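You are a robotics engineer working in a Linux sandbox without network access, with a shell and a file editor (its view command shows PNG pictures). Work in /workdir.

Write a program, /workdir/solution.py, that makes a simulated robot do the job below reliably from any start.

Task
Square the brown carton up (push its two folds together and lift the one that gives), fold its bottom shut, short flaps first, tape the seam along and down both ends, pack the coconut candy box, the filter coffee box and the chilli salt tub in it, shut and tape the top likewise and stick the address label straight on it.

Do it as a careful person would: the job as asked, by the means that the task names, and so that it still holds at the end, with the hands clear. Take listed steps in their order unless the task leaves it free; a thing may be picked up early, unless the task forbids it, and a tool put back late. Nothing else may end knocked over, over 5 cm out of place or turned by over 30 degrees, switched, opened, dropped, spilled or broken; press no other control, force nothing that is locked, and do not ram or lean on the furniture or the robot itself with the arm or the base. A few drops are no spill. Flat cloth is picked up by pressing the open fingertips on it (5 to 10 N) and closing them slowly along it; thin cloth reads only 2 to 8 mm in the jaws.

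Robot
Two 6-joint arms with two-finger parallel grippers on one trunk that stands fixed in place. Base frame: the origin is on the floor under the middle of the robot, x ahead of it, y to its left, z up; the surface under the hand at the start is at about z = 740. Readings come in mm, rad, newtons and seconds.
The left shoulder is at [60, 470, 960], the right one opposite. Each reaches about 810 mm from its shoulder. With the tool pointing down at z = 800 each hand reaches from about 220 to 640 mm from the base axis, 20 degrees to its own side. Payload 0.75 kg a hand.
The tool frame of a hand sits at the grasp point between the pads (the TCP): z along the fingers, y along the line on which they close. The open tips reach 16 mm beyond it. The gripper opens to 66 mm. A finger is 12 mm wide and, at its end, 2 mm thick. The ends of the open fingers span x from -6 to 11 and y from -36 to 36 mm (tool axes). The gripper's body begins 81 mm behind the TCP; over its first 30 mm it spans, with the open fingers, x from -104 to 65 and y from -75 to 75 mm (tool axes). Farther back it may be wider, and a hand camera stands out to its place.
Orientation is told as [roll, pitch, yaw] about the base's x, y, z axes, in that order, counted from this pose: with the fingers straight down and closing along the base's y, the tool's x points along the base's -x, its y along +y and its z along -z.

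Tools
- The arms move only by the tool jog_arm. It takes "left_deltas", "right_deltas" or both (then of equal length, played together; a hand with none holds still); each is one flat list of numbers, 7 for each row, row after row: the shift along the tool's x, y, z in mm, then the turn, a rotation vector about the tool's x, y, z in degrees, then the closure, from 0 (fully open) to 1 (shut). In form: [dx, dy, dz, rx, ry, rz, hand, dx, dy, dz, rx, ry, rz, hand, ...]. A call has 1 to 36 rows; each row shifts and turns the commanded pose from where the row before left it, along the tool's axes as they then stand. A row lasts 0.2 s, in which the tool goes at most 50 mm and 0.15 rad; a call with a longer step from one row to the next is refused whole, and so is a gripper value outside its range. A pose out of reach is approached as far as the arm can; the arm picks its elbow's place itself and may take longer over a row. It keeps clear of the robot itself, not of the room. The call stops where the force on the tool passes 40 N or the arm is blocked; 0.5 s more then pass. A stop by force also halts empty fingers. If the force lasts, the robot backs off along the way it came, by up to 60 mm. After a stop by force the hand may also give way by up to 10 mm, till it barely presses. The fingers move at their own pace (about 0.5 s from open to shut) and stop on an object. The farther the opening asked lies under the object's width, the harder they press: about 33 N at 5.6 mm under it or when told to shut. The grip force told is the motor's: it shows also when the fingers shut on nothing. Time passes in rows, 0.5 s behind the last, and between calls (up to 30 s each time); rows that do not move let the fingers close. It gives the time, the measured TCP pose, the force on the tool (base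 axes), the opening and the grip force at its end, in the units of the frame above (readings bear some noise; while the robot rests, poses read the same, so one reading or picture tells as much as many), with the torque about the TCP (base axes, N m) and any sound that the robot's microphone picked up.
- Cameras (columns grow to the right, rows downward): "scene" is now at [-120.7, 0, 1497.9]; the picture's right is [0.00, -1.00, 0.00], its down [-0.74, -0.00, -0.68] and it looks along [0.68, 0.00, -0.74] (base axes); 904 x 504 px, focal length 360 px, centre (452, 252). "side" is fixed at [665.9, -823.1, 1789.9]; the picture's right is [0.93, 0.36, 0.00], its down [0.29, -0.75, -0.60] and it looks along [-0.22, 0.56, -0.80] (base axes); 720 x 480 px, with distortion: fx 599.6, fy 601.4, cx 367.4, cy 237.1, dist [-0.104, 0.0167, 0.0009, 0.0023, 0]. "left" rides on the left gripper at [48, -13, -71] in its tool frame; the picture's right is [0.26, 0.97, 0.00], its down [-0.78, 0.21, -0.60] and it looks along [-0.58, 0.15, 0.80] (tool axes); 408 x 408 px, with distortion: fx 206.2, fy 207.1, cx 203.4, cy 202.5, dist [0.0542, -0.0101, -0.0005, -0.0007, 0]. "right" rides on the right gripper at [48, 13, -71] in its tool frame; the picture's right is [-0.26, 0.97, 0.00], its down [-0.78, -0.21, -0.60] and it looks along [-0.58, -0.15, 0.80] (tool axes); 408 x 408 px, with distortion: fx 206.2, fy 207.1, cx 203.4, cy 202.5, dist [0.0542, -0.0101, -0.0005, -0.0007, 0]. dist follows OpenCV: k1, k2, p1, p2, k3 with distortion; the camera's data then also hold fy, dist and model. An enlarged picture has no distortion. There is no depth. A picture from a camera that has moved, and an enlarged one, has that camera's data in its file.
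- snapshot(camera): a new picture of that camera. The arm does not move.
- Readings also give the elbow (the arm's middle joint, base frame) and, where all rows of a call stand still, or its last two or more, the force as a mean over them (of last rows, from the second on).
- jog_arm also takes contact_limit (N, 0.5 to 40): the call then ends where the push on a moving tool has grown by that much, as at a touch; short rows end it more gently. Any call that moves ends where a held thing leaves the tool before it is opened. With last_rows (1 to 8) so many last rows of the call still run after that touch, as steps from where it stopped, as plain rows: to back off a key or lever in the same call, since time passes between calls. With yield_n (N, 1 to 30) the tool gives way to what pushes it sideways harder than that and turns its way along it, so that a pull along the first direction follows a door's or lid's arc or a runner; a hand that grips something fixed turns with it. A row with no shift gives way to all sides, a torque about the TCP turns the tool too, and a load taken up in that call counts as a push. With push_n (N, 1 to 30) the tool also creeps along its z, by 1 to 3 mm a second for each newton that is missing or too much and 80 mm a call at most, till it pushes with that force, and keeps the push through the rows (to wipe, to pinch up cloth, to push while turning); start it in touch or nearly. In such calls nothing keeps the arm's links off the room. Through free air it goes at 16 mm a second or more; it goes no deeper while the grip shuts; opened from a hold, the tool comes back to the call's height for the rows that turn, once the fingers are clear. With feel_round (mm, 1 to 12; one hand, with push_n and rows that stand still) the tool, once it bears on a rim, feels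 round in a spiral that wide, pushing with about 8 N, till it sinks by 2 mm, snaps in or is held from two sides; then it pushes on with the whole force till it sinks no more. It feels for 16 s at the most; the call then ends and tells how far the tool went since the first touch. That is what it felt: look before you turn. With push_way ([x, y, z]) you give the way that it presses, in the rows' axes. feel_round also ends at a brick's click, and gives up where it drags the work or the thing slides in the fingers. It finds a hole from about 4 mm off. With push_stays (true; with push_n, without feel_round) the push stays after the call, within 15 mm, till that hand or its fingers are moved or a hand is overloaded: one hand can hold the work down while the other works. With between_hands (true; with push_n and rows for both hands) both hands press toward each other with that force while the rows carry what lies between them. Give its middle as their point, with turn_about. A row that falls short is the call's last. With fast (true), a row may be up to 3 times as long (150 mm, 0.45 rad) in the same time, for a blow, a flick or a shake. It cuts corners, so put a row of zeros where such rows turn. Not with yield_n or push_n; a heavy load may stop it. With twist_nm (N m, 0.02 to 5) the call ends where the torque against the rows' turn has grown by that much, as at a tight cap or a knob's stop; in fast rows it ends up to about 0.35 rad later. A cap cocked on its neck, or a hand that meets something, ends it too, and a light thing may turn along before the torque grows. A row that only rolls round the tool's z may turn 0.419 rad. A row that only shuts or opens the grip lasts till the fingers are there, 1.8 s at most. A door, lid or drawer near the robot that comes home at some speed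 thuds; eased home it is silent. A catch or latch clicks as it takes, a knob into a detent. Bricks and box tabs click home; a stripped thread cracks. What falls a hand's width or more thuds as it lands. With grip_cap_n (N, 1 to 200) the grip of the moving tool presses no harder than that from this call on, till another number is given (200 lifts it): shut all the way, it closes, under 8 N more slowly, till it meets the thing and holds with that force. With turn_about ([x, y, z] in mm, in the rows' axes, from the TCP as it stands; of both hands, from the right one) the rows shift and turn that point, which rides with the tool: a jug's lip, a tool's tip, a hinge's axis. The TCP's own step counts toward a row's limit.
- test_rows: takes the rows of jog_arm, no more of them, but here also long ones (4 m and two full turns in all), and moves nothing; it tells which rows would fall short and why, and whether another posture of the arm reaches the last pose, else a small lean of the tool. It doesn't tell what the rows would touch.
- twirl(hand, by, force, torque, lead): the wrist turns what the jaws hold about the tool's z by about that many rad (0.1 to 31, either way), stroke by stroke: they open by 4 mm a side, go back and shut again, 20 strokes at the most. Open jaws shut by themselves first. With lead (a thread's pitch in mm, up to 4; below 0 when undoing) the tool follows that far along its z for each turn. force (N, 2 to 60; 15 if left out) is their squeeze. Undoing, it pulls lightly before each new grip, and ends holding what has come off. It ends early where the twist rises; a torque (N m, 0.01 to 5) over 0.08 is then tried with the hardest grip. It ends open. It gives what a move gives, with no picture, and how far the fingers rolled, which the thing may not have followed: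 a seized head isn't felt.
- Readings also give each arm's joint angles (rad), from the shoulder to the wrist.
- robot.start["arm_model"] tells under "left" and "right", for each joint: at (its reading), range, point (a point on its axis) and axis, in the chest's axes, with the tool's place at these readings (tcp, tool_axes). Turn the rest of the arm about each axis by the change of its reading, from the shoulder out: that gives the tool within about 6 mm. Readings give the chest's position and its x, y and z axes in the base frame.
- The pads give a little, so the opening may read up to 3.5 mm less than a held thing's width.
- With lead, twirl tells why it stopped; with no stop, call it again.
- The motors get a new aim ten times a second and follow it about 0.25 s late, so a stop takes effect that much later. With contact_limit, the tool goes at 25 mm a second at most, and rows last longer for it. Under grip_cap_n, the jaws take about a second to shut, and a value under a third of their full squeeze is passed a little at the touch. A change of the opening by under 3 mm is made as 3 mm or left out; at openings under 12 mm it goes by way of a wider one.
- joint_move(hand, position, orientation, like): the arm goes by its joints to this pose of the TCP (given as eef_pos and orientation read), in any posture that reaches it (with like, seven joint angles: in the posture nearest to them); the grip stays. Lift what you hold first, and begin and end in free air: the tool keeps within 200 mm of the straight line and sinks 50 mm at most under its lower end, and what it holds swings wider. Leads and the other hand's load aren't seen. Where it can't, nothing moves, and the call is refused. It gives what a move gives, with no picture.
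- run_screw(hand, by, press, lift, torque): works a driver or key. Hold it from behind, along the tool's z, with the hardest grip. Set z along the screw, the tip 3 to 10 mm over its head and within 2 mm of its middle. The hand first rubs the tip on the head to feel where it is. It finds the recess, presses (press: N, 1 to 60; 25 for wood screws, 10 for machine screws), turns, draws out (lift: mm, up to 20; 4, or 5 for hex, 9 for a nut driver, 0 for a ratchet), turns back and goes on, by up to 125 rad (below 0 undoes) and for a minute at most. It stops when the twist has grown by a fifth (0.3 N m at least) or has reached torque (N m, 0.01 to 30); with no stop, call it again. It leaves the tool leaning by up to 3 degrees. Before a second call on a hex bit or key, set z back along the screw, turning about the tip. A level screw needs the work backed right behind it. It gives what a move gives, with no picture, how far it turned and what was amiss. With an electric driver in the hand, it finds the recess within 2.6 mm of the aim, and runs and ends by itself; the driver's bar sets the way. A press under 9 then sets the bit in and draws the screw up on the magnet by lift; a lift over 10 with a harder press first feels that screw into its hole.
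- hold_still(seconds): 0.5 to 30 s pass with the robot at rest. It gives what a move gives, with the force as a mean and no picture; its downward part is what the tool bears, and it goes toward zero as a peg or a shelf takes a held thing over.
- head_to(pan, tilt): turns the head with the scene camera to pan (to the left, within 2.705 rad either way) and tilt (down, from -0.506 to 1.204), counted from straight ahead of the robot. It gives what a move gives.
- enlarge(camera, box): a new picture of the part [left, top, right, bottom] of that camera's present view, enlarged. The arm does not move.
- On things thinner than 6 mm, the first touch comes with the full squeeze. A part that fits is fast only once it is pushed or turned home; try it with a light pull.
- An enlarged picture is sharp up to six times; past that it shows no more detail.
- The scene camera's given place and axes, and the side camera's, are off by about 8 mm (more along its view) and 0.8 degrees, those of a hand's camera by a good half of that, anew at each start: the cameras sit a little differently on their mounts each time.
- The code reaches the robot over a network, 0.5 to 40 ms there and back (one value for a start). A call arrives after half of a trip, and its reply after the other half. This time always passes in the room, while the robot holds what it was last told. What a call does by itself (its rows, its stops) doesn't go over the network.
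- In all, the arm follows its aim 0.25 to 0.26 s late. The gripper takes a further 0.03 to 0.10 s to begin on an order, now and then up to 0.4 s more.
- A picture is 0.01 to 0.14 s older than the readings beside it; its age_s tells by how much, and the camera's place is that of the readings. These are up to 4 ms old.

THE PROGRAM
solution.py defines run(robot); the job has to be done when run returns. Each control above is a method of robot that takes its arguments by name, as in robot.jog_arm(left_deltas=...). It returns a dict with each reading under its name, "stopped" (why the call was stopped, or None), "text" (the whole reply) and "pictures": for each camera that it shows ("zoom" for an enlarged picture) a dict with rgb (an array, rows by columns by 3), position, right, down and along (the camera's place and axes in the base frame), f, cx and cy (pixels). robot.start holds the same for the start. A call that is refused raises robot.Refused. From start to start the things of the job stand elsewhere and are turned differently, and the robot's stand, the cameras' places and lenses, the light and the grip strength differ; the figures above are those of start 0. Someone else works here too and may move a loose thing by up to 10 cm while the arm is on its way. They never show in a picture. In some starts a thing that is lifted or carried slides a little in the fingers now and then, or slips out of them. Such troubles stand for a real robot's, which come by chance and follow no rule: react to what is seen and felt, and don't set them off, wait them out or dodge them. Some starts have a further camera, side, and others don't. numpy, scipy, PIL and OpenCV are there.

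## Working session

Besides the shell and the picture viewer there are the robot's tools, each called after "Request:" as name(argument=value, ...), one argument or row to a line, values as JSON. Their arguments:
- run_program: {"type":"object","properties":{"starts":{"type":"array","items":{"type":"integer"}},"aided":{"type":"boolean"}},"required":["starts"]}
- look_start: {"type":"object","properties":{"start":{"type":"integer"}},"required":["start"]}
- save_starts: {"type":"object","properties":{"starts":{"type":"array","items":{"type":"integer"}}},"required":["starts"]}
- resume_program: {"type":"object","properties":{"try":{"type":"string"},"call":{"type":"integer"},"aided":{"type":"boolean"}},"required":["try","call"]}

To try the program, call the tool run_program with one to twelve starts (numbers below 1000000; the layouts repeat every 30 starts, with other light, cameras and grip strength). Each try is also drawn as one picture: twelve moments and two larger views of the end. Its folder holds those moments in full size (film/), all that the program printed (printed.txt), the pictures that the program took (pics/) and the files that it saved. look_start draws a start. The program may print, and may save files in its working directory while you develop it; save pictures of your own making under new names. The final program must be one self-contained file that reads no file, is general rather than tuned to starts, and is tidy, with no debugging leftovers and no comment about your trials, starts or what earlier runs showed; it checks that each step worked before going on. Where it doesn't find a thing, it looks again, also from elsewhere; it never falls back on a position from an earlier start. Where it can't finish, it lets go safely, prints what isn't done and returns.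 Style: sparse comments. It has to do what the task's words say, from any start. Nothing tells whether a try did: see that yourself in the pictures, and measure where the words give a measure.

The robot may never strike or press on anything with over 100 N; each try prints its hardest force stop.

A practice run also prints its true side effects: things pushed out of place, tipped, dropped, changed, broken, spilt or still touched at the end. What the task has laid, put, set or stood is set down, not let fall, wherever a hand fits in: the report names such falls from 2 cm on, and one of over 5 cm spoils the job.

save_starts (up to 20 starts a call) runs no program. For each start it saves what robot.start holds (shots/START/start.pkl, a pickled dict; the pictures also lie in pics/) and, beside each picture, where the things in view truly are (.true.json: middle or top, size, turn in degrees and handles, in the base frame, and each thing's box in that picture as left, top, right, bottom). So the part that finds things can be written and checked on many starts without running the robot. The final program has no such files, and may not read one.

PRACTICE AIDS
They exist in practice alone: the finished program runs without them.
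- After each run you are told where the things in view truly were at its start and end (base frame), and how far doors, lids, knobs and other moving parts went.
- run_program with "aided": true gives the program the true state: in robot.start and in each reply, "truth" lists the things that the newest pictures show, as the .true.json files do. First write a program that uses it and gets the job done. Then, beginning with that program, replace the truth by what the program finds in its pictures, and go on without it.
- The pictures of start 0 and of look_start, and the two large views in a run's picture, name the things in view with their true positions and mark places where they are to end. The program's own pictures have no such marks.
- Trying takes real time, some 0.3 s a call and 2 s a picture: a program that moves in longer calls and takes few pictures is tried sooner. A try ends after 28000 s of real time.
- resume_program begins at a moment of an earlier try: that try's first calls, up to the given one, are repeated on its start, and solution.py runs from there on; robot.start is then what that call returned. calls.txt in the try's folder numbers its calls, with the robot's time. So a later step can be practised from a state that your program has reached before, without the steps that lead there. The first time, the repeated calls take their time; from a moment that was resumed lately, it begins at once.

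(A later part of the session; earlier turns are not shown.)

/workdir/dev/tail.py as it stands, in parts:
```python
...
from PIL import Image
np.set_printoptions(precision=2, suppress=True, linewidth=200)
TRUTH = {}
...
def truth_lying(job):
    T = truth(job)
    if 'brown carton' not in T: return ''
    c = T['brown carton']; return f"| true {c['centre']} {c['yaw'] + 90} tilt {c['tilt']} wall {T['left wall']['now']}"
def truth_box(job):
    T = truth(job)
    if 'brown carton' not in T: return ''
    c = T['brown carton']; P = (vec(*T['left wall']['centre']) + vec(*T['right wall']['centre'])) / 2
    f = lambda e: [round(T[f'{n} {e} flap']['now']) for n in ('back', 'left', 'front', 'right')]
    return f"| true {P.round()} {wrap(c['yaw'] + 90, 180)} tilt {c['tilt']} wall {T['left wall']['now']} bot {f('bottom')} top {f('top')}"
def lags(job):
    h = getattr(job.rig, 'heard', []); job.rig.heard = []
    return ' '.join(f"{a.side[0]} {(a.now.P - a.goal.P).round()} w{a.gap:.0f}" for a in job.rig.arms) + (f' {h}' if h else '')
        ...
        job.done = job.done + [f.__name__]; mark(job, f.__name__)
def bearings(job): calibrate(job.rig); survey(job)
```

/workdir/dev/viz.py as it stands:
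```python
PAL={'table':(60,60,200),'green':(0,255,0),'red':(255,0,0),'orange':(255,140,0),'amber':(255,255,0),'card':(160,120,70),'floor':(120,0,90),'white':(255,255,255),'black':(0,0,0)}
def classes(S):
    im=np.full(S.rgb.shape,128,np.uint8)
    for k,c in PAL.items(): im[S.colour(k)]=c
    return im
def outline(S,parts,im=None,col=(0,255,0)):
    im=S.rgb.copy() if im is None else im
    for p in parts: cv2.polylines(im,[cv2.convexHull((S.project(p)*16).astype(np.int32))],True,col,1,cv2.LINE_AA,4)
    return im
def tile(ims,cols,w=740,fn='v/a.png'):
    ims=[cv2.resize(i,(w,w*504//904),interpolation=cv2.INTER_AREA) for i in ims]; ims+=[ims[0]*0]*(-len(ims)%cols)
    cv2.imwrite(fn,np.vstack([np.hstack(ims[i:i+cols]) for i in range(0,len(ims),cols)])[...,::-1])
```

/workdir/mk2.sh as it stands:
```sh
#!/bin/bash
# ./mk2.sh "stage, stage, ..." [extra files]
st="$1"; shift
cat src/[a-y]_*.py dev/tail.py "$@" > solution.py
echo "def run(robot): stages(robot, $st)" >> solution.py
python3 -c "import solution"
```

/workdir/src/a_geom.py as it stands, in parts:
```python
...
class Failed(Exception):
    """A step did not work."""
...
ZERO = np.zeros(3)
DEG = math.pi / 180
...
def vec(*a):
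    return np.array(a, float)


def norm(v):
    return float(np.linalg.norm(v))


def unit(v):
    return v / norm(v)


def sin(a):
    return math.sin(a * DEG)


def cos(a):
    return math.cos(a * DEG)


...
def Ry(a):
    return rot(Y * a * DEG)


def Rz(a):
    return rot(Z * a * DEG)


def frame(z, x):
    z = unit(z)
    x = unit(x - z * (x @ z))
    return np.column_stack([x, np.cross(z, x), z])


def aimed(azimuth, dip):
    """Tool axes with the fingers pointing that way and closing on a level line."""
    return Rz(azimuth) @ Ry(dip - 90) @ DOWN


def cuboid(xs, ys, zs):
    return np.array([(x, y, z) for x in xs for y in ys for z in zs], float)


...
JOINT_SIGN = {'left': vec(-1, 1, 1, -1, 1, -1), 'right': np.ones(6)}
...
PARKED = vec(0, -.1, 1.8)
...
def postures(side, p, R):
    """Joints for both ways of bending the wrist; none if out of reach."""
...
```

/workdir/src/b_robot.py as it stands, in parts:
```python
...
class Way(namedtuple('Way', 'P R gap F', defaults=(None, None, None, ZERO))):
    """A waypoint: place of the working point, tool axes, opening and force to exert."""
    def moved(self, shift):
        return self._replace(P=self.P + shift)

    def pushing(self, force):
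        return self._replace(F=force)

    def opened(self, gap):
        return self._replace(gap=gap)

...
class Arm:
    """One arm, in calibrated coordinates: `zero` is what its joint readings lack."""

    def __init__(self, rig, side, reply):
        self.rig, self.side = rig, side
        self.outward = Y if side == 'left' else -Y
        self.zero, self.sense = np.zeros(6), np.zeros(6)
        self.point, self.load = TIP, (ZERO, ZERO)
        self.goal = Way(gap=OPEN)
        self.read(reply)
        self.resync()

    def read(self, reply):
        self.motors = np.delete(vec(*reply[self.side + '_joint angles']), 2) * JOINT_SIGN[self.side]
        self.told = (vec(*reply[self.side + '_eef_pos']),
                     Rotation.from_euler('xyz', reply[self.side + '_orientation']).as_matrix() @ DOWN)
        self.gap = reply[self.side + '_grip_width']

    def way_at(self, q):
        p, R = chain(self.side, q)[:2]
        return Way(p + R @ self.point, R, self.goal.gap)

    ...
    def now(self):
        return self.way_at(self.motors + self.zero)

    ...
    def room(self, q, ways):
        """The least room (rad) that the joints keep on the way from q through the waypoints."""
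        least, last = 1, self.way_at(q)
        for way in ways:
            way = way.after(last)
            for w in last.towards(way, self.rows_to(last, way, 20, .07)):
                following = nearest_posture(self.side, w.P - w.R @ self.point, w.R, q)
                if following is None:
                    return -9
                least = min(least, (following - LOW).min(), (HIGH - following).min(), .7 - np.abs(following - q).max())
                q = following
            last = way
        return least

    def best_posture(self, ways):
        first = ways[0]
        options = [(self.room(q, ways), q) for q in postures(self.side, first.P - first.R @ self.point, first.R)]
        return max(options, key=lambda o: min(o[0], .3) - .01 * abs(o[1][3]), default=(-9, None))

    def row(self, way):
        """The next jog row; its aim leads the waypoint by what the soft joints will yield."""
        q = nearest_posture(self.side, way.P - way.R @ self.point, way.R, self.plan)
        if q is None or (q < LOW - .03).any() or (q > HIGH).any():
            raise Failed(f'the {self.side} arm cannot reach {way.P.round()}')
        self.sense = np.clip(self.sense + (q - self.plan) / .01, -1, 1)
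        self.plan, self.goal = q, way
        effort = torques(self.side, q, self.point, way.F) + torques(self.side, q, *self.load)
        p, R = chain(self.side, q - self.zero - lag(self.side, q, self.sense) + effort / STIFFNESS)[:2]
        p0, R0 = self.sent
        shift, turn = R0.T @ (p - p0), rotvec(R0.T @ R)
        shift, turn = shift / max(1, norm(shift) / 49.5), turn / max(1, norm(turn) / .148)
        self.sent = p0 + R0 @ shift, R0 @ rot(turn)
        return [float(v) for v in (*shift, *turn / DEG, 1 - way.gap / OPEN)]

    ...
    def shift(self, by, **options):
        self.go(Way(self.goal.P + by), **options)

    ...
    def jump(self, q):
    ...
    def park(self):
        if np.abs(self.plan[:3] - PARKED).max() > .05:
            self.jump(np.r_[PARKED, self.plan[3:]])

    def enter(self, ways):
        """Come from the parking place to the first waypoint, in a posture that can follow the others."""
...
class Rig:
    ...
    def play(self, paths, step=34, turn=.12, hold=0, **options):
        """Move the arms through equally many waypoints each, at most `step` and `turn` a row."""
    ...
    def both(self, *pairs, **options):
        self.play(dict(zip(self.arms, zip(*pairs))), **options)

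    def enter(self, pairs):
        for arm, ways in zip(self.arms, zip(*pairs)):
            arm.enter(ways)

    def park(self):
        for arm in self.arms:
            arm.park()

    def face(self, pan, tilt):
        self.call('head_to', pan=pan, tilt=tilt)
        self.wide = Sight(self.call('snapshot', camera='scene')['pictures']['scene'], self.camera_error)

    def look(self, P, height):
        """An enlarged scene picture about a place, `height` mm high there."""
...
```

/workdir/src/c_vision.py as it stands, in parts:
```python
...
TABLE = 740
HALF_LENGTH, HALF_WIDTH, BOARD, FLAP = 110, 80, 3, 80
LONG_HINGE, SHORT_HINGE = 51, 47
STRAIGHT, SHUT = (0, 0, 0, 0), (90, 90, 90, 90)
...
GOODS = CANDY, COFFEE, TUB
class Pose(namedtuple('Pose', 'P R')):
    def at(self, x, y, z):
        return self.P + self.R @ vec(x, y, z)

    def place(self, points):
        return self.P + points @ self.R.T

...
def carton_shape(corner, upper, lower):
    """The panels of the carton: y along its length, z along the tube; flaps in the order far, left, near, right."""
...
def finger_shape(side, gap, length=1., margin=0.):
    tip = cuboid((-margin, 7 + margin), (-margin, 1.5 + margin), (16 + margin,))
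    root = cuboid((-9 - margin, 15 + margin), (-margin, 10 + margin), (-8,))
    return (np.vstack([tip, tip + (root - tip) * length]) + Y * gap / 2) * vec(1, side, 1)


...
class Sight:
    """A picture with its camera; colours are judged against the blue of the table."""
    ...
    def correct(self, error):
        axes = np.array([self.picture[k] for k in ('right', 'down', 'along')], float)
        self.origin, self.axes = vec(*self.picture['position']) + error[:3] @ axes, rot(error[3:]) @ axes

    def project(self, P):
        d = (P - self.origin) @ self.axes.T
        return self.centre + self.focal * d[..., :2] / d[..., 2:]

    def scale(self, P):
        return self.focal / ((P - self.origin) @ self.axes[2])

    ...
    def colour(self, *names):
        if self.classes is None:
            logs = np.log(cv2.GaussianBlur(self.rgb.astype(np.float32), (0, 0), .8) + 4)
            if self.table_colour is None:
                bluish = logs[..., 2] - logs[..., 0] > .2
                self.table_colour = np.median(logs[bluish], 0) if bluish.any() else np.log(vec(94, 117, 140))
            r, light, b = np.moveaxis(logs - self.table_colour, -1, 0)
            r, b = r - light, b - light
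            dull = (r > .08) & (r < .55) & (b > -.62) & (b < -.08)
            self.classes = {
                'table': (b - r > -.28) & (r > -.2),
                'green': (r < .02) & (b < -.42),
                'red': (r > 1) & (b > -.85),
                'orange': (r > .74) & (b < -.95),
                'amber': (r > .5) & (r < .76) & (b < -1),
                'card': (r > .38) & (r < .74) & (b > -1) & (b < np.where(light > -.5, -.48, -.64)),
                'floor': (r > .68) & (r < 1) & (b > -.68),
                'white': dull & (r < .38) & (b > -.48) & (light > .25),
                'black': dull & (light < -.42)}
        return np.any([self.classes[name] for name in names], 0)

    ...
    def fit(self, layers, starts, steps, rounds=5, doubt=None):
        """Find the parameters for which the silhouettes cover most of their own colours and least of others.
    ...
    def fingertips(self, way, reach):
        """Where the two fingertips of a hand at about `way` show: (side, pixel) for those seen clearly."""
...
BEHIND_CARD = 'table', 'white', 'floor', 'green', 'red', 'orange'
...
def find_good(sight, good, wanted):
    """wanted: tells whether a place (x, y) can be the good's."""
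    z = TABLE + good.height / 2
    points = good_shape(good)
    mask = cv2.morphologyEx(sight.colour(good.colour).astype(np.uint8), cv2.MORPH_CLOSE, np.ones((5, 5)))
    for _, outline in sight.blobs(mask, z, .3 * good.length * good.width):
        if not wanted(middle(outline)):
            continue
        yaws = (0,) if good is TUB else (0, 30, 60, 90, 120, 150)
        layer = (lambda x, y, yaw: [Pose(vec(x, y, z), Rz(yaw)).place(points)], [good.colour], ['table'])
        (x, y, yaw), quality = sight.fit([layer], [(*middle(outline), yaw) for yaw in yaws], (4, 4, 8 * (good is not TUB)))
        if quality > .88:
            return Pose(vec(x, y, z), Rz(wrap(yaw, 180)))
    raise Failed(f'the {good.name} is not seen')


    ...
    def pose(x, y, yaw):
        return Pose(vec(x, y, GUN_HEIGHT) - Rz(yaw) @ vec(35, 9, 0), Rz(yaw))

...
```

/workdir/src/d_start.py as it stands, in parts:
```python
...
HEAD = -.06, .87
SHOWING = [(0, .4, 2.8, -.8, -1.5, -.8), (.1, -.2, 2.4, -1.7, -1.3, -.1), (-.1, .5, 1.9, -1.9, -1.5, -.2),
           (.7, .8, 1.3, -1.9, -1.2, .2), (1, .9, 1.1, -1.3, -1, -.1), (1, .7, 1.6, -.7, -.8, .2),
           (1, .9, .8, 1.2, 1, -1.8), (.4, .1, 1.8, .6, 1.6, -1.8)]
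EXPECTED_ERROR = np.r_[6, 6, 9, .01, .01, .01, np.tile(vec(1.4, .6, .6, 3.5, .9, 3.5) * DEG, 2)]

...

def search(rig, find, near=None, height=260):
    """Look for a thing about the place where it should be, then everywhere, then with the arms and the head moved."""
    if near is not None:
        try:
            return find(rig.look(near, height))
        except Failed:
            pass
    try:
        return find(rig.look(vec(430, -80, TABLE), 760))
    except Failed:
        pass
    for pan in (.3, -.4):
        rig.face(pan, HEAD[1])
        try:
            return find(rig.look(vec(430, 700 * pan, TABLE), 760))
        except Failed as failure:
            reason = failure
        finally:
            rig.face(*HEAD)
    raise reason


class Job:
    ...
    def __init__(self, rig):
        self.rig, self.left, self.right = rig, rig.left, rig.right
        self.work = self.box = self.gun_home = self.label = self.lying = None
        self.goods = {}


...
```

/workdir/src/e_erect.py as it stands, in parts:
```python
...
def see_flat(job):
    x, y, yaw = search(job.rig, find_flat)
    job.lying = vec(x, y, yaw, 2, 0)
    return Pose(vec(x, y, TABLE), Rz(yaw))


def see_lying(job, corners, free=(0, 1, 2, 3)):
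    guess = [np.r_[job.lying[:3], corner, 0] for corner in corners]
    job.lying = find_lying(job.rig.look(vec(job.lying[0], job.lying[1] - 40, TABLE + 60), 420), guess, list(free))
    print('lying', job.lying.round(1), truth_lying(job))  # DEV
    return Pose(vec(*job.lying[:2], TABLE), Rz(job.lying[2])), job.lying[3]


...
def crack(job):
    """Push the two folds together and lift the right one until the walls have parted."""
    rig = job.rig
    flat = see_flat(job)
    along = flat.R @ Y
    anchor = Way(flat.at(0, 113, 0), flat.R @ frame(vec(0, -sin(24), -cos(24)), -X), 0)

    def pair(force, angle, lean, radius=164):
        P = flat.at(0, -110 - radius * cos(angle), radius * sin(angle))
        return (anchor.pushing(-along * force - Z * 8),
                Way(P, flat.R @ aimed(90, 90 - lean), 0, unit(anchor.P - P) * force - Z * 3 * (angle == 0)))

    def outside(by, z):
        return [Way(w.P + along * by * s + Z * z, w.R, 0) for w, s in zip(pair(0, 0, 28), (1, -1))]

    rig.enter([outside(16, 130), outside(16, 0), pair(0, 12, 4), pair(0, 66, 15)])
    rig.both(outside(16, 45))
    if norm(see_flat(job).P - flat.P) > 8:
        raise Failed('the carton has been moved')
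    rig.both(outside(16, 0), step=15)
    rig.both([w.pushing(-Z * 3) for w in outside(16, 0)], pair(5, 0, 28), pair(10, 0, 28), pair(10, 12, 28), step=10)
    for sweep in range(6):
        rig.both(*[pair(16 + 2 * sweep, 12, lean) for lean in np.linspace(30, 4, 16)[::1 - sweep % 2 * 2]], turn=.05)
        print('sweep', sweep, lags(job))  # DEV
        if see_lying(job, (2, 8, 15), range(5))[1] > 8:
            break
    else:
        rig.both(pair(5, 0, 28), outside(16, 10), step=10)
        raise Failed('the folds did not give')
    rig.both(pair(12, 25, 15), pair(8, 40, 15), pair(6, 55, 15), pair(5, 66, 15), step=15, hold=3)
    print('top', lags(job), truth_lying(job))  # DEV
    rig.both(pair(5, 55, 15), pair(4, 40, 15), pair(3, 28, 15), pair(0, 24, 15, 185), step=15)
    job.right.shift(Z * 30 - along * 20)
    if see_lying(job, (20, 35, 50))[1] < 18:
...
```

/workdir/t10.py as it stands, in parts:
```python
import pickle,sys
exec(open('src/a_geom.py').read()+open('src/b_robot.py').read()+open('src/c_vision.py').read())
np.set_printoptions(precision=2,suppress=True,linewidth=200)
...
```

```bash
cd /workdir; ls runs/050_start11/pics | tail -30 | tr '\n' ' '; cat runs/050_start11/pics/052_zoom.json | head -c 600; cat > dev/load.py <<'E'
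import json,glob,sys,pickle
exec(''.join(open(f).read() for f in sorted(glob.glob('src/[a-y]_*.py')))+open('dev/viz.py').read())
np.set_printoptions(precision=2,suppress=True,linewidth=200)
def load(fn,err=np.zeros(6),table=None):
    c=json.load(open(fn[:-4]+'.json')); c['rgb']=cv2.imread(fn)[...,::-1].copy(); return Sight(c,err,table)
E
```

```text
038_zoom.json 038_zoom.png 040_zoom.json 040_zoom.png 043_zoom.json 043_zoom.png 045_zoom.json 045_zoom.png 047_zoom.json 047_zoom.png 049_zoom.json 049_zoom.png 050_zoom.json 050_zoom.png 051_zoom.json 051_zoom.png 053_scene.json 053_scene.png 054_zoom.json 054_zoom.png 056_scene.json 056_scene.png 058_scene.json 058_scene.png 059_zoom.json 059_zoom.png 061_scene.json 061_scene.png 062_scene.json 062_scene.png cat: runs/050_start11/pics/052_zoom.json: No such file or directory
```

```bash
cd /workdir; cat > t9.py <<'E'
exec(open('dev/load.py').read())
S=load('runs/050_start11/pics/051_zoom.png'); tile([S.rgb,classes(S)],2)
f=Sight.fit
def g(*a,**k):
    r=f(*a,**k); print(r); return r
Sight.fit=g
for G in GOODS:
    try: find_good(S,G,lambda p:p[1]>-250)
    except Failed as e: print(e)
E
python3 t9.py
```

```text
(array([414.42,  91.72,  -4.  ]), 0.9446898698806763)
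(array([520.34, 275.23,   6.  ]), 0.9989968538284302)
(array([553.28,  98.82,   0.  ]), 0.9996647834777832)
```

View /workdir/v/a.png

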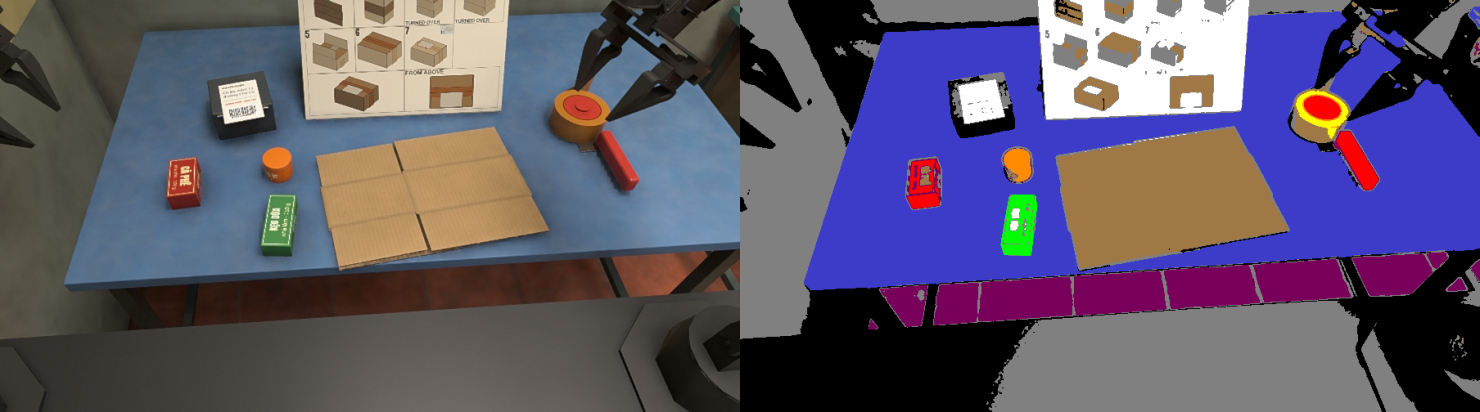

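```bash
cd /workdir; python3 - <<'E'
import re
def sub(fn,a,b,n=1):
    s=open(fn).read(); assert a in s,(fn,a); open(fn,'w').write(s.replace(a,b) if n==0 else s.replace(a,b,n))
f='src/b_robot.py'
sub(f,'''`zero` is what its joint readings lack."""''','''`zero` is what its joint readings lack, `mount` what its base's place lacks."""''')
sub(f,"self.zero, self.sense = np.zeros(6), np.zeros(6)","self.zero, self.mount, self.sense = np.zeros(6), ZERO, np.zeros(6)")
sub(f,"return Way(p + R @ self.point, R, self.goal.gap)","return Way(p + self.mount + R @ self.point, R, self.goal.gap)\n\n    def tcp(self, way):\n        return way.P - way.R @ self.point - self.mount, way.R")
sub(f,"w.P - w.R @ self.point, w.R, q)","*self.tcp(w), q)")
sub(f,"        first = ways[0]\n","")
sub(f,"first.P - first.R @ self.point, first.R)","*self.tcp(ways[0]))")
sub(f,"way.P - way.R @ self.point, way.R, self.plan)","*self.tcp(way), self.plan)")
f='src/c_vision.py'
sub(f,"(b - r > -.28) & (r > -.2)","(b - r > -.28) & (b > -.25) & (r > -.2)")
sub(f,"if quality > .88:","if quality > .82:")
sub(f,"""    tip = cuboid((-margin, 7 + margin), (-margin, 1.5 + margin), (16 + margin,))
    root = cuboid((-9 - margin, 15 + margin), (-margin, 10 + margin), (-8,))""","""    tip = cuboid((-margin, 6 + margin), (-margin, 1 + margin), (16 + margin,))
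    root = cuboid((-9 - margin, 14 + margin), (-margin, 9.5 + margin), (-8,))""")
f='src/d_start.py'
s=open(f).read(); a=s.index('EXPECTED_ERROR'); b=s.index('def search(')
s=s[:a]+'''EXPECTED_ERROR = np.r_[6, 6, 9, .01, .01, .01, np.tile(np.r_[vec(1.4, .6, .6, 3.5, .9, 3.5) * DEG, 3, 3, 3], 2)]
RESTING = vec(0, 1.2, 0)


def assume(rig, x):
    rig.camera_error, rig.left.zero, rig.left.mount, rig.right.zero, rig.right.mount = np.split(
        x * EXPECTED_ERROR, (6, 12, 15, 21))


def adjust(job):
    """Solve for the camera's mounting and the arms' errors, from the fingertips seen and the table touched."""
    rig = job.rig

    def misses(x):
        assume(rig, x)
        out = []
        for side, motors, gap, picture, finger, pixel in job.sightings:
            arm, sight = getattr(rig, side), Sight(picture, rig.camera_error)
            way = arm.way_at(motors + arm.zero)
            out += list((sight.project(way.P + way.R[:, 1] * finger * gap / 2) - pixel) / sight.scale(way.P))
        for side, motors in job.touches:
            arm = getattr(rig, side)
            way = arm.way_at(motors + arm.zero)
            out += [way.P[2] - 3 * abs(way.R[2, 0]) - TABLE] * 3
        return np.r_[out, x * .7]

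    plans = [arm.plan - arm.zero for arm in rig.arms]
    for loss in ('soft_l1', 'cauchy'):
        job.errors = least_squares(misses, job.errors, loss=loss, f_scale=3, max_nfev=12).x
    spread = np.median(np.abs(misses(job.errors)[:-len(job.errors)]))
    for arm, plan in zip(rig.arms, plans):
        arm.plan = plan + arm.zero
        arm.goal = arm.way_at(arm.plan)
    rig.wide.correct(rig.camera_error)
    print('cal', len(job.sightings), spread.round(2), rig.camera_error[:3].round(1), *[f'{(a.zero / DEG).round(1)} {a.mount.round(1)}' for a in rig.arms]) if job.touches else 0  # DEV
    return spread


def calibrate(job):
    """Show the fingertips to the scene camera in several postures."""
    rig = job.rig
    rig.park()
    rig.face(*HEAD)
    rig.wide.colour('table')
    rig.table_colour = rig.wide.table_colour
    shots = []
    for arm in rig.arms:
        poses = np.array(SHOWING) * JOINT_SIGN[arm.side]
        arm.jump(np.r_[PARKED, poses[0, 3:]])
        for q in poses:
            arm.jump(q)
            shots.append((arm, arm.motors, arm.gap, rig.look(arm.now.P, 230)))
        arm.park()
        arm.jump(np.r_[PARKED, RESTING])
    for reach in (45, 15, 6):
        job.sightings = []
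        for arm, motors, gap, sight in shots:
            sight.correct(rig.camera_error)
            job.sightings += [(arm.side, motors, gap, dict(sight.picture, rgb=None), *tip)
                              for tip in sight.fingertips(arm.way_at(motors + arm.zero).opened(gap), reach)]
        if min(sum(s[0] == arm.side for s in job.sightings) for arm in rig.arms) < 7:
            raise Failed('the fingertips are not seen')
        spread = adjust(job)
    if spread > 2:
        raise Failed('the pictures of the fingertips do not agree')


def touch_table(job):
    """Lower both hands until they rest on the table, and correct the arms' heights by that."""
    rig = job.rig
    feeling = {arm: arm.now.P[2] - arm.goal.P[2] for arm in rig.arms}
    for _ in range(14):
        rig.play({arm: [arm.goal.moved(-Z * 2.5)] for arm in feeling})
        for arm, free in list(feeling.items()):
            if arm.now.P[2] - arm.goal.P[2] > free + 2.5:
                job.touches.append((arm.side, arm.motors))
                print('touch', arm.side, (arm.now.P[2] - 3 * abs(arm.now.R[2, 0])).round(1), end='; ')  # DEV
                del feeling[arm]
        if not feeling:
            return adjust(job)
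    raise Failed('the table is not felt')


'''+s[b:]
s=s.replace("        self.goods = {}\n","        self.goods, self.sightings, self.touches = {}, [], []\n        self.errors = np.zeros(len(EXPECTED_ERROR))\n")
open(f,'w').write(s)
f='src/e_erect.py'
sub(f,"""    if norm(see_flat(job).P - flat.P) > 8:
        raise Failed('the carton has been moved')
    rig.both(outside(16, 0), step=15)
""","""    if norm(see_flat(job).P - flat.P) > 8:
        raise Failed('the carton has been moved')
    rig.both(outside(16, 12), step=15)
    if not job.touches:
        touch_table(job)
        rig.both([Way(arm.now.P + Z * 3) for arm in rig.arms])
        flat = see_flat(job)
    rig.both(outside(16, 2), step=10)
""")
sub(f,"""    anchor = Way(flat.at(0, 113, 0), flat.R @ frame(vec(0, -sin(24), -cos(24)), -X), 0)

    def pair(force, angle, lean, radius=164):
        P = flat.at(0, -110 - radius * cos(angle), radius * sin(angle))
        return (anchor.pushing(-along * force - Z * 8),
                Way(P, flat.R @ aimed(90, 90 - lean), 0, unit(anchor.P - P) * force - Z * 3 * (angle == 0)))
""","""
    def pair(force, angle, lean, radius=164):
        anchor, P = flat.at(0, 113, 0), flat.at(0, -110 - radius * cos(angle), 1 + radius * sin(angle))
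        return (Way(anchor, flat.R @ frame(vec(0, -sin(24), -cos(24)), -X), 0, -along * force - Z * 5),
                Way(P, flat.R @ aimed(90, 90 - lean), 0, unit(anchor - P) * force - Z * 3 * (angle == 0)))
""")
f='dev/tail.py'
sub(f,"calibrate(job.rig)","calibrate(job)")
sub(f,"if 'brown carton' not in T: return ''\n    c = T['brown carton']; P","if not {'brown carton', 'left wall', 'right wall'} <= set(T): return ''\n    c = T['brown carton']; P")
sub(f,"round(T[f'{n} {e} flap']['now'])","round(T.get(f'{n} {e} flap', {'now': -99})['now'])")
sub(f,"""w{a.gap:.0f}\"""","""F{a.F.round()} w{a.gap:.0f}\"""")
sub(f,"np.set_printoptions(precision=2, suppress=True, linewidth=200)","np.set_printoptions(linewidth=200, formatter={'float': lambda v: f'{v:.4g}' if abs(v) > .005 else '0'})")
E
cat > dev/sub.py <<'E'
def sub(fn,a,b):
    s=open(fn).read(); assert s.count(a)==1,(fn,s.count(a),a); open(fn,'w').write(s.replace(a,b))
def between(fn,a,b,new):
    s=open(fn).read(); i=s.index(a); j=s.index(b,i+1) if b else len(s); open(fn,'w').write(s[:i]+new+s[j:])
E
cat >> src/e_erect.py <<'E'


# ---------------------------------------------------------------- standing and turning the carton

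INVERTED, UPRIGHT = TABLE + LONG_HINGE + FLAP, TABLE + LONG_HINGE + BOARD


def see_box(job, upper, lower, corner=None):
    """Where the standing carton is; job.box holds the guess."""
    z = job.box.P[2]

    def shape(x, y, yaw, angle=corner):
        return Pose(vec(x, y, z), Rz(yaw)).place(carton_shape(angle, upper, lower))

    def find(sight):
        count = 3 if corner else 4
        starts = [(*job.box.P[:2] + d, job.box.yaw, 90)[:count] for d in ((0, 0), (40, 0), (-40, 0), (0, 40), (0, -40))]
        x, quality = sight.fit([(shape, ['card', 'amber'], BEHIND_CARD)], starts, (8, 8, 4, 4)[:count])
        print('box', x.round(1), round(quality, 2), truth_box(job))  # DEV
        if quality < .88:
            raise Failed('the standing carton is not seen')
        return x

    x = search(job.rig, find, job.box.P + Z * 20, 440)
    job.box = Pose(vec(*x[:2], z), Rz(x[2]))
    return job.box


def at_ends(pose, reach, dip, roll, gap=58):
    """Both hands before the end walls; roll turns them about the carton's length."""
    return tuple(Way(pose.at(0, s * reach, 0), pose.R @ Ry(roll) @ aimed(-90 * s, dip), gap) for s in (1, -1))


def squeezing(pair, force):
    towards = unit(pair[1].P - pair[0].P) * force
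    return pair[0].pushing(towards), pair[1].pushing(-towards)


def stand(job):
    """Squeeze the end walls and roll the carton on to its top flaps."""
    rig = job.rig
    wall, corner = see_lying(job, (job.lying[3],))
    start = wall.at(0, -123 * cos(corner), 123)
    end = vec(job.work[0] + 40, job.work[1], INVERTED)

    def held(u, reach=112, up=0):
        return at_ends(Pose(start + (end - start) * u + Z * up, Rz(wall.yaw * (1 - u))), reach, 5, 90 * u - 90)

    carry = [held(0, up=60)] + [held(u, up=90) for u in np.linspace(0, 1, 7)[1:]]
    job.right.shift(vec(0, -20, 50))
    rig.enter([held(0, 175, 120), held(0, 140)] + carry + [held(1, 170, 40)])
    rig.both(held(0, 145, 20), held(0, 130))
    rig.both(held(0), squeezing(held(0), 16), step=10, hold=1)
    print('squeeze', lags(job), truth_box(job))  # DEV
    rig.both(*[squeezing(pair, 16) for pair in carry], step=20, turn=.1)
    print('rolled', lags(job), truth_box(job))  # DEV
    rig.both(squeezing(held(1, up=-6), 16), step=10, hold=1)
    print('down', lags(job), truth_box(job))  # DEV
    rig.both(held(1, up=-6), held(1, 125, -6), step=8)
    rig.both(held(1, 190, 60))
    job.box = Pose(vec(*job.work[:2], INVERTED), np.eye(3))
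    see_box(job, STRAIGHT, STRAIGHT)
E
./mk2.sh "bearings, make_room, crack, square, stand"
```

```text
(no output)
```

Request:
run_program(
  starts=[16,11],
  aided=true,
)

```text
start 16: the program ran to its end; ended at 169 s after 140 calls; force stops 0; side effects: none; picture: runs/051_start16/film.png
truly, at the start (base frame, mm): brown carton middle [450.0, -120.0, 742.0], turned -90.0 degrees; coconut candy box middle [414.0, 209.0, 757.0], turned 0.0 degrees; brown carton inside top [405.0, -120.0, 823.0], turned -90.0 degrees; filter coffee box middle [431.0, 281.0, 760.0], turned 179.0 degrees; chilli salt tub middle [314.0, 302.0, 763.0], turned 32.0 degrees; address label middle [555.0, 160.0, 815.0], turned -90.0 degrees; brown carton left bottom flap middle [363.0, -90.0, 748.0], turned to 0.0 degrees (shut 90.0, open 0.0); brown carton front bottom flap middle [359.0, -120.0, 742.0], turned to 0.0 degrees (shut 90.0, open 0.0); brown carton left wall middle [450.0, -90.0, 748.0], turned to 2.0 degrees (shut 90.0, open 0.0); brown carton back bottom flap middle [359.0, -280.0, 751.0], turned to 0.0 degrees (shut 90.0, open 0.0); brown carton left top flap middle [537.0, -90.0, 748.0], turned to 0.0 degrees (shut 90.0, open 0.0); brown carton back wall middle [450.0, -280.0, 751.0], turned to 178.0 degrees (shut 90.0, open 0.0); brown carton right bottom flap middle [363.0, -310.0, 745.0], turned to -0.0 degrees (shut 90.0, open 0.0); brown carton front top flap middle [541.0, -120.0, 742.0], turned to 0.0 degrees (shut 90.0, open 0.0); label feeder middle [581.0, 160.0, 777.0], turned -90.0 degrees; brown carton right wall middle [450.0, -310.0, 745.0], turned to 2.0 degrees (shut 90.0, open 0.0)
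truly, at the end (base frame, mm): brown carton middle [286.0, -231.0, 871.0], turned -91.0 degrees; coconut candy box middle [414.0, 209.0, 757.0], turned 0.0 degrees; brown carton inside top [368.0, -233.0, 916.0], turned -91.0 degrees; filter coffee box middle [431.0, 281.0, 760.0], turned 179.0 degrees; chilli salt tub middle [314.0, 302.0, 763.0], turned 32.0 degrees; address label middle [555.0, 160.0, 815.0], turned -90.0 degrees; brown carton left bottom flap middle [370.0, -118.0, 959.0], turned to -0.0 degrees (shut 90.0, open 0.0); brown carton right bottom flap middle [366.0, -342.0, 959.0], turned to -0.0 degrees (shut 90.0, open 0.0); brown carton left wall middle [370.0, -118.0, 871.0], turned to 91.8 degrees (shut 90.0, open 0.0); brown carton right wall middle [366.0, -342.0, 871.0], turned to 91.8 degrees (shut 90.0, open 0.0); brown carton left top flap middle [370.0, -118.0, 784.0], turned to -0.0 degrees (shut 90.0, open 0.0); brown carton right top flap middle [366.0, -342.0, 784.0], turned to -0.0 degrees (shut 90.0, open 0.0); red tape gun middle [469.0, -536.0, 769.0], turned 10.0 degrees; brown carton back bottom flap middle [450.0, -229.0, 963.0], turned to 0.0 degrees (shut 90.0, open 0.0); brown carton back wall middle [450.0, -229.0, 871.0], turned to 88.2 degrees (shut 90.0, open 0.0); brown carton front bottom flap middle [286.0, -231.0, 963.0], turned to 0.1 degrees (shut 90.0, open 0.0)
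truly, parts that move: brown carton left bottom flap turns from 90 (shut) to 0 (open) degrees: 0 at the start, 0 to 0 on the way, -0 at the end; brown carton front bottom flap turns from 90 (shut) to 0 (open) degrees: 0 at the start, 0 to 0.1 on the way, 0.1 at the end; brown carton left wall turns from 90 (shut) to 0 (open) degrees: 2 at the start, 2 to 135 on the way, 91.8 at the end; brown carton back bottom flap turns from 90 (shut) to 0 (open) degrees: 0 at the start, 0 to 0 on the way, 0 at the end; brown carton left top flap turns from 90 (shut) to 0 (open) degrees: 0 at the start, 0 to 0 on the way, -0 at the end; brown carton back wall turns from 90 (shut) to 0 (open) degrees: 178 at the start, 45 to 178 on the way, 88.2 at the end; brown carton right bottom flap turns from 90 (shut) to 0 (open) degrees: -0 at the start, -0 to -0 on the way, -0 at the end; brown carton front top flap turns from 90 (shut) to 0 (open) degrees: 0 at the start, 0 to 0.5 on the way, 0.1 at the end
errors candy [6.4 -3] 0.0 coffee [6.6 -3] 1.0 salt [6.2 -2.7] -32.0 tape [2.8 -3.5] -0.5 label [6.6 -4.2] 0.1 work [365 -235 740]
MARK bearings 50 t 54
strip -122.06958917489106 7.9872283935546875 [375 -100 740]
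flat [453.9 -124.4 -0.5 2 0] | true [450.0, -120.0, 742.0] 0.0 tilt 0 wall 2.0
flat [378.4 -100.7 -1 2 0] | true [375.0, -97.0, 742.0] -1.0 tilt 0 wall 2.0
MARK make_room 69 t 75
touch left 741.9; touch right 742.8; cal 26 0.77 [8.9 4.3 1.5] [0.6 -0.3 -0.1 -3.4 -0.9 3.2] [0.3 0.2 -1.8] [0.9 0 0.1 -4.1 0.4 -0.5] [0.6 1.8 -1.5]
sweep 0 l [4 -1 -1] F[1 17 7] w0 r [2 1 1] F[-5 -18 0] w0
lying [379.7 -98.2 -0.2 11.6 -0.6] | true [376.0, -94.0, 742.0] -1.0 tilt 0 wall 12.7
top l [4 -1 -1] F[-2 8 7] w0 r [-1 4 3] F[-5 -5 -2] w0 | true [376.0, -97.0, 744.0] 0.0 tilt 1 wall 68.8
lying [378.7 -98.2 -0.2 20 0] | true [377.0, -95.0, 742.0] 0.0 tilt 0 wall 20.6
MARK crack 97 t 106
lying [379.2 -98.2 -0.5 20 0] | true [377.0, -95.0, 742.0] 0.0 tilt 0 wall 20.6
risen l [-5 -1 -7] F[6 -6 -7] w0 r [-1 2 0] F[-9 -5 1] w38 | true [368.0, -163.0, 750.0] 0.0 tilt 3 wall 100.9
over l [-1 1 -1] F[4 -4 -4] w0 r [-1 8 3] F[-5 -4 2] w39 | true [373.0, -152.0, 742.0] 1.0 tilt 0 wall 135.0
lying [375 -156.5 0 91.1 0] | true [373.0, -154.0, 742.0] 1.0 tilt 0 wall 91.4
MARK square 117 t 137
lying [375 -156.5 0.5 91.1 0] | true [373.0, -154.0, 742.0] 1.0 tilt 0 wall 91.4
squeeze l [2 2 -1] F[-8 30 6] w58 r [3 -2 -1] F[0 -20 0] w58 | true [375 -150 824] 1.0 tilt 0 wall 90.1 bot [0, 0, 0, 0] top [0, 0, 0, 0]
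rolled l [7 5 -5] F[-9 28 2] w58 r [-1 2 0] F[-7 -12 1] w58 | true [368 -228 962] -2.0 tilt 90 wall 92.7 bot [0, 0, 0, 0] top [0, 0, 0, 0]
down l [7 3 3] F[-8 29 8] w58 r [-1 1 3] F[-6 -15 10] w58 | true [368 -230 871] -1.0 tilt 90 wall 92.4 bot [0, 0, 0, 0] top [1, 0, 0, 0]
box [369.5 -234.5 -0.5 90.5] 0.97 | true [368 -230 871] -1.0 tilt 90 wall 91.8 bot [0, 0, 0, 0] top [1, 0, 0, 0]
MARK stand 140 t 169

start 11: the program ran to its end; ended at 165 s after 140 calls; force stops 0; side effects: none; picture: runs/051_start11/film.png
truly, at the start (base frame, mm): brown carton middle [447.0, -99.0, 742.0], turned -83.0 degrees; coconut candy box middle [392.0, 90.0, 757.0], turned -6.0 degrees; brown carton inside top [402.0, -104.0, 823.0], turned -83.0 degrees; filter coffee box middle [498.0, 270.0, 760.0], turned -174.0 degrees; chilli salt tub middle [526.0, 96.0, 763.0], turned -132.0 degrees; address label middle [658.0, 167.0, 815.0], turned -79.0 degrees; brown carton back bottom flap middle [376.0, -269.0, 751.0], turned to 0.0 degrees (shut 90.0, open 0.0); brown carton front bottom flap middle [356.0, -110.0, 742.0], turned to 0.0 degrees (shut 90.0, open 0.0); brown carton back wall middle [467.0, -257.0, 751.0], turned to 178.0 degrees (shut 90.0, open 0.0); brown carton left bottom flap middle [356.0, -80.0, 748.0], turned to 0.0 degrees (shut 90.0, open 0.0); brown carton left wall middle [443.0, -69.0, 748.0], turned to 2.0 degrees (shut 90.0, open 0.0); brown carton back top flap middle [557.0, -246.0, 751.0], turned to 0.0 degrees (shut 90.0, open 0.0); brown carton front top flap middle [537.0, -87.0, 742.0], turned to 0.0 degrees (shut 90.0, open 0.0); brown carton left top flap middle [530.0, -58.0, 748.0], turned to 0.0 degrees (shut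 90.0, open 0.0); leaflet middle [764.0, -168.0, 873.0], turned -91.0 degrees
truly, at the end (base frame, mm): brown carton middle [325.0, -231.0, 871.0], turned -92.0 degrees; coconut candy box middle [396.0, 88.0, 757.0], turned -5.0 degrees; brown carton inside top [406.0, -234.0, 916.0], turned -92.0 degrees; filter coffee box middle [498.0, 270.0, 760.0], turned -174.0 degrees; chilli salt tub middle [526.0, 96.0, 763.0], turned -132.0 degrees; address label middle [658.0, 167.0, 815.0], turned -79.0 degrees; brown carton left bottom flap middle [410.0, -119.0, 959.0], turned to -0.0 degrees (shut 90.0, open 0.0); brown carton right bottom flap middle [403.0, -342.0, 959.0], turned to -0.0 degrees (shut 90.0, open 0.0); brown carton left wall middle [410.0, -119.0, 871.0], turned to 92.6 degrees (shut 90.0, open 0.0); brown carton right wall middle [403.0, -342.0, 871.0], turned to 92.6 degrees (shut 90.0, open 0.0); brown carton left top flap middle [410.0, -119.0, 784.0], turned to -0.0 degrees (shut 90.0, open 0.0); brown carton right top flap middle [403.0, -342.0, 784.0], turned to -0.0 degrees (shut 90.0, open 0.0); brown carton back bottom flap middle [488.0, -229.0, 963.0], turned to 0.0 degrees (shut 90.0, open 0.0); brown carton back wall middle [488.0, -229.0, 871.0], turned to 87.4 degrees (shut 90.0, open 0.0); brown carton front bottom flap middle [325.0, -231.0, 963.0], turned to 0.3 degrees (shut 90.0, open 0.0); red tape gun middle [576.0, -530.0, 769.0], turned 2.0 degrees
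truly, parts that move: brown carton back bottom flap turns from 90 (shut) to 0 (open) degrees: 0 at the start, 0 to 0 on the way, 0 at the end; brown carton front bottom flap turns from 90 (shut) to 0 (open) degrees: 0 at the start, 0 to 0.3 on the way, 0.3 at the end; brown carton back wall turns from 90 (shut) to 0 (open) degrees: 178 at the start, 45.6 to 178 on the way, 87.4 at the end; brown carton left bottom flap turns from 90 (shut) to 0 (open) degrees: 0 at the start, 0 to 0 on the way, -0 at the end; brown carton left wall turns from 90 (shut) to 0 (open) degrees: 2 at the start, 2 to 134.4 on the way, 92.6 at the end; brown carton back top flap turns from 90 (shut) to 0 (open) degrees: 0 at the start, 0 to 1.1 on the way, 1.1 at the end; brown carton front top flap turns from 90 (shut) to 0 (open) degrees: 0 at the start, -0.7 to 0 on the way, -0.7 at the end; brown carton left top flap turns from 90 (shut) to 0 (open) degrees: 0 at the start, 0 to 0 on the way, -0 at the end
errors candy [5.6 -2.7] 0.0 coffee [6.8 -2.7] -1.0 salt [6.5 -4.2] 42.0 tape [-0.5 -5.2] 0.0 label [7.1 -5.3] -0.5 work [402 -235 740]
MARK bearings 50 t 54
strip -163.82334619043138 -116.35805402603715 [412 -116.4 740]
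flat [449.2 -103.4 6 2 0] | true [447.0, -99.0, 742.0] 7.0 tilt 0 wall 2.0
flat [410.9 -115.9 0.5 2 0] | true [410.0, -112.0, 742.0] 1.0 tilt 0 wall 2.0
MARK make_room 69 t 74
touch left 743.2; touch right 742.7; cal 29 0.62 [0.6 0.6 0.5] [0.1 -0.2 -0.2 -2.5 -1.7 -1.1] [-1.4 1.7 -2.1] [-0.1 0 0.1 -0.8 1.5 -0.4] [1.5 -1.5 -1.6]
sweep 0 l [3 0 0] F[-7 26 10] w0 r [2 3 0] F[-2 -15 -3] w0
lying [412.3 -112.2 1.5 11 -0.8] | true [412.0, -108.0, 742.0] 1.0 tilt 0 wall 12.1
top l [3 0 0] F[-7 14 9] w0 r [-3 6 0] F[1 -3 -3] w0 | true [412.0, -111.0, 743.0] 1.0 tilt 0 wall 69.6
lying [410.8 -112.7 0.8 20 0] | true [412.0, -109.0, 742.0] 1.0 tilt 0 wall 20.8
MARK crack 97 t 104
lying [410.8 -112.7 0.8 20 0] | true [412.0, -109.0, 742.0] 1.0 tilt 0 wall 20.8
risen l [8 -3 20] F[5 0 9] w0 r [0 3 1] F[-8 -4 0] w41 | true [420.0, -162.0, 761.0] -1.0 tilt 10 wall 107.4
over l [2 3 0] F[6 -3 -4] w0 r [-1 10 4] F[-4 -2 1] w40 | true [414.0, -150.0, 742.0] 0.0 tilt 0 wall 134.4
lying [412 -158 -0.2 90.8 0] | true [413.0, -154.0, 742.0] 1.0 tilt 0 wall 90.4
MARK square 117 t 134
lying [411.5 -158 -0.2 90.8 0] | true [413.0, -154.0, 742.0] 1.0 tilt 0 wall 90.4
squeeze l [2 2 1] F[-6 26 5] w58 r [3 -1 0] F[-2 -18 3] w58 | true [414 -152 824] 1.0 tilt 0 wall 89.9 bot [0, 0, 0, 0] top [0, 0, 0, 0]
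rolled l [8 5 -5] F[-9 29 2] w58 r [-2 3 -1] F[-8 -13 2] w58 | true [407 -228 958] -3.0 tilt 90 wall 94.1 bot [0, 0, 0, 0] top [0, 0, 0, 0]
down l [8 4 6] F[-9 29 8] w58 r [-2 2 4] F[-7 -14 12] w58 | true [406 -228 871] -2.0 tilt 90 wall 93.9 bot [0, 0, 0, 0] top [1, 0, 0, 0]
box [404.5 -235 -1.5 91] 0.98 | true [406 -230 871] -2.0 tilt 90 wall 92.6 bot [0, 0, 0, 0] top [1, 0, -1, 0]
MARK stand 140 t 165
```

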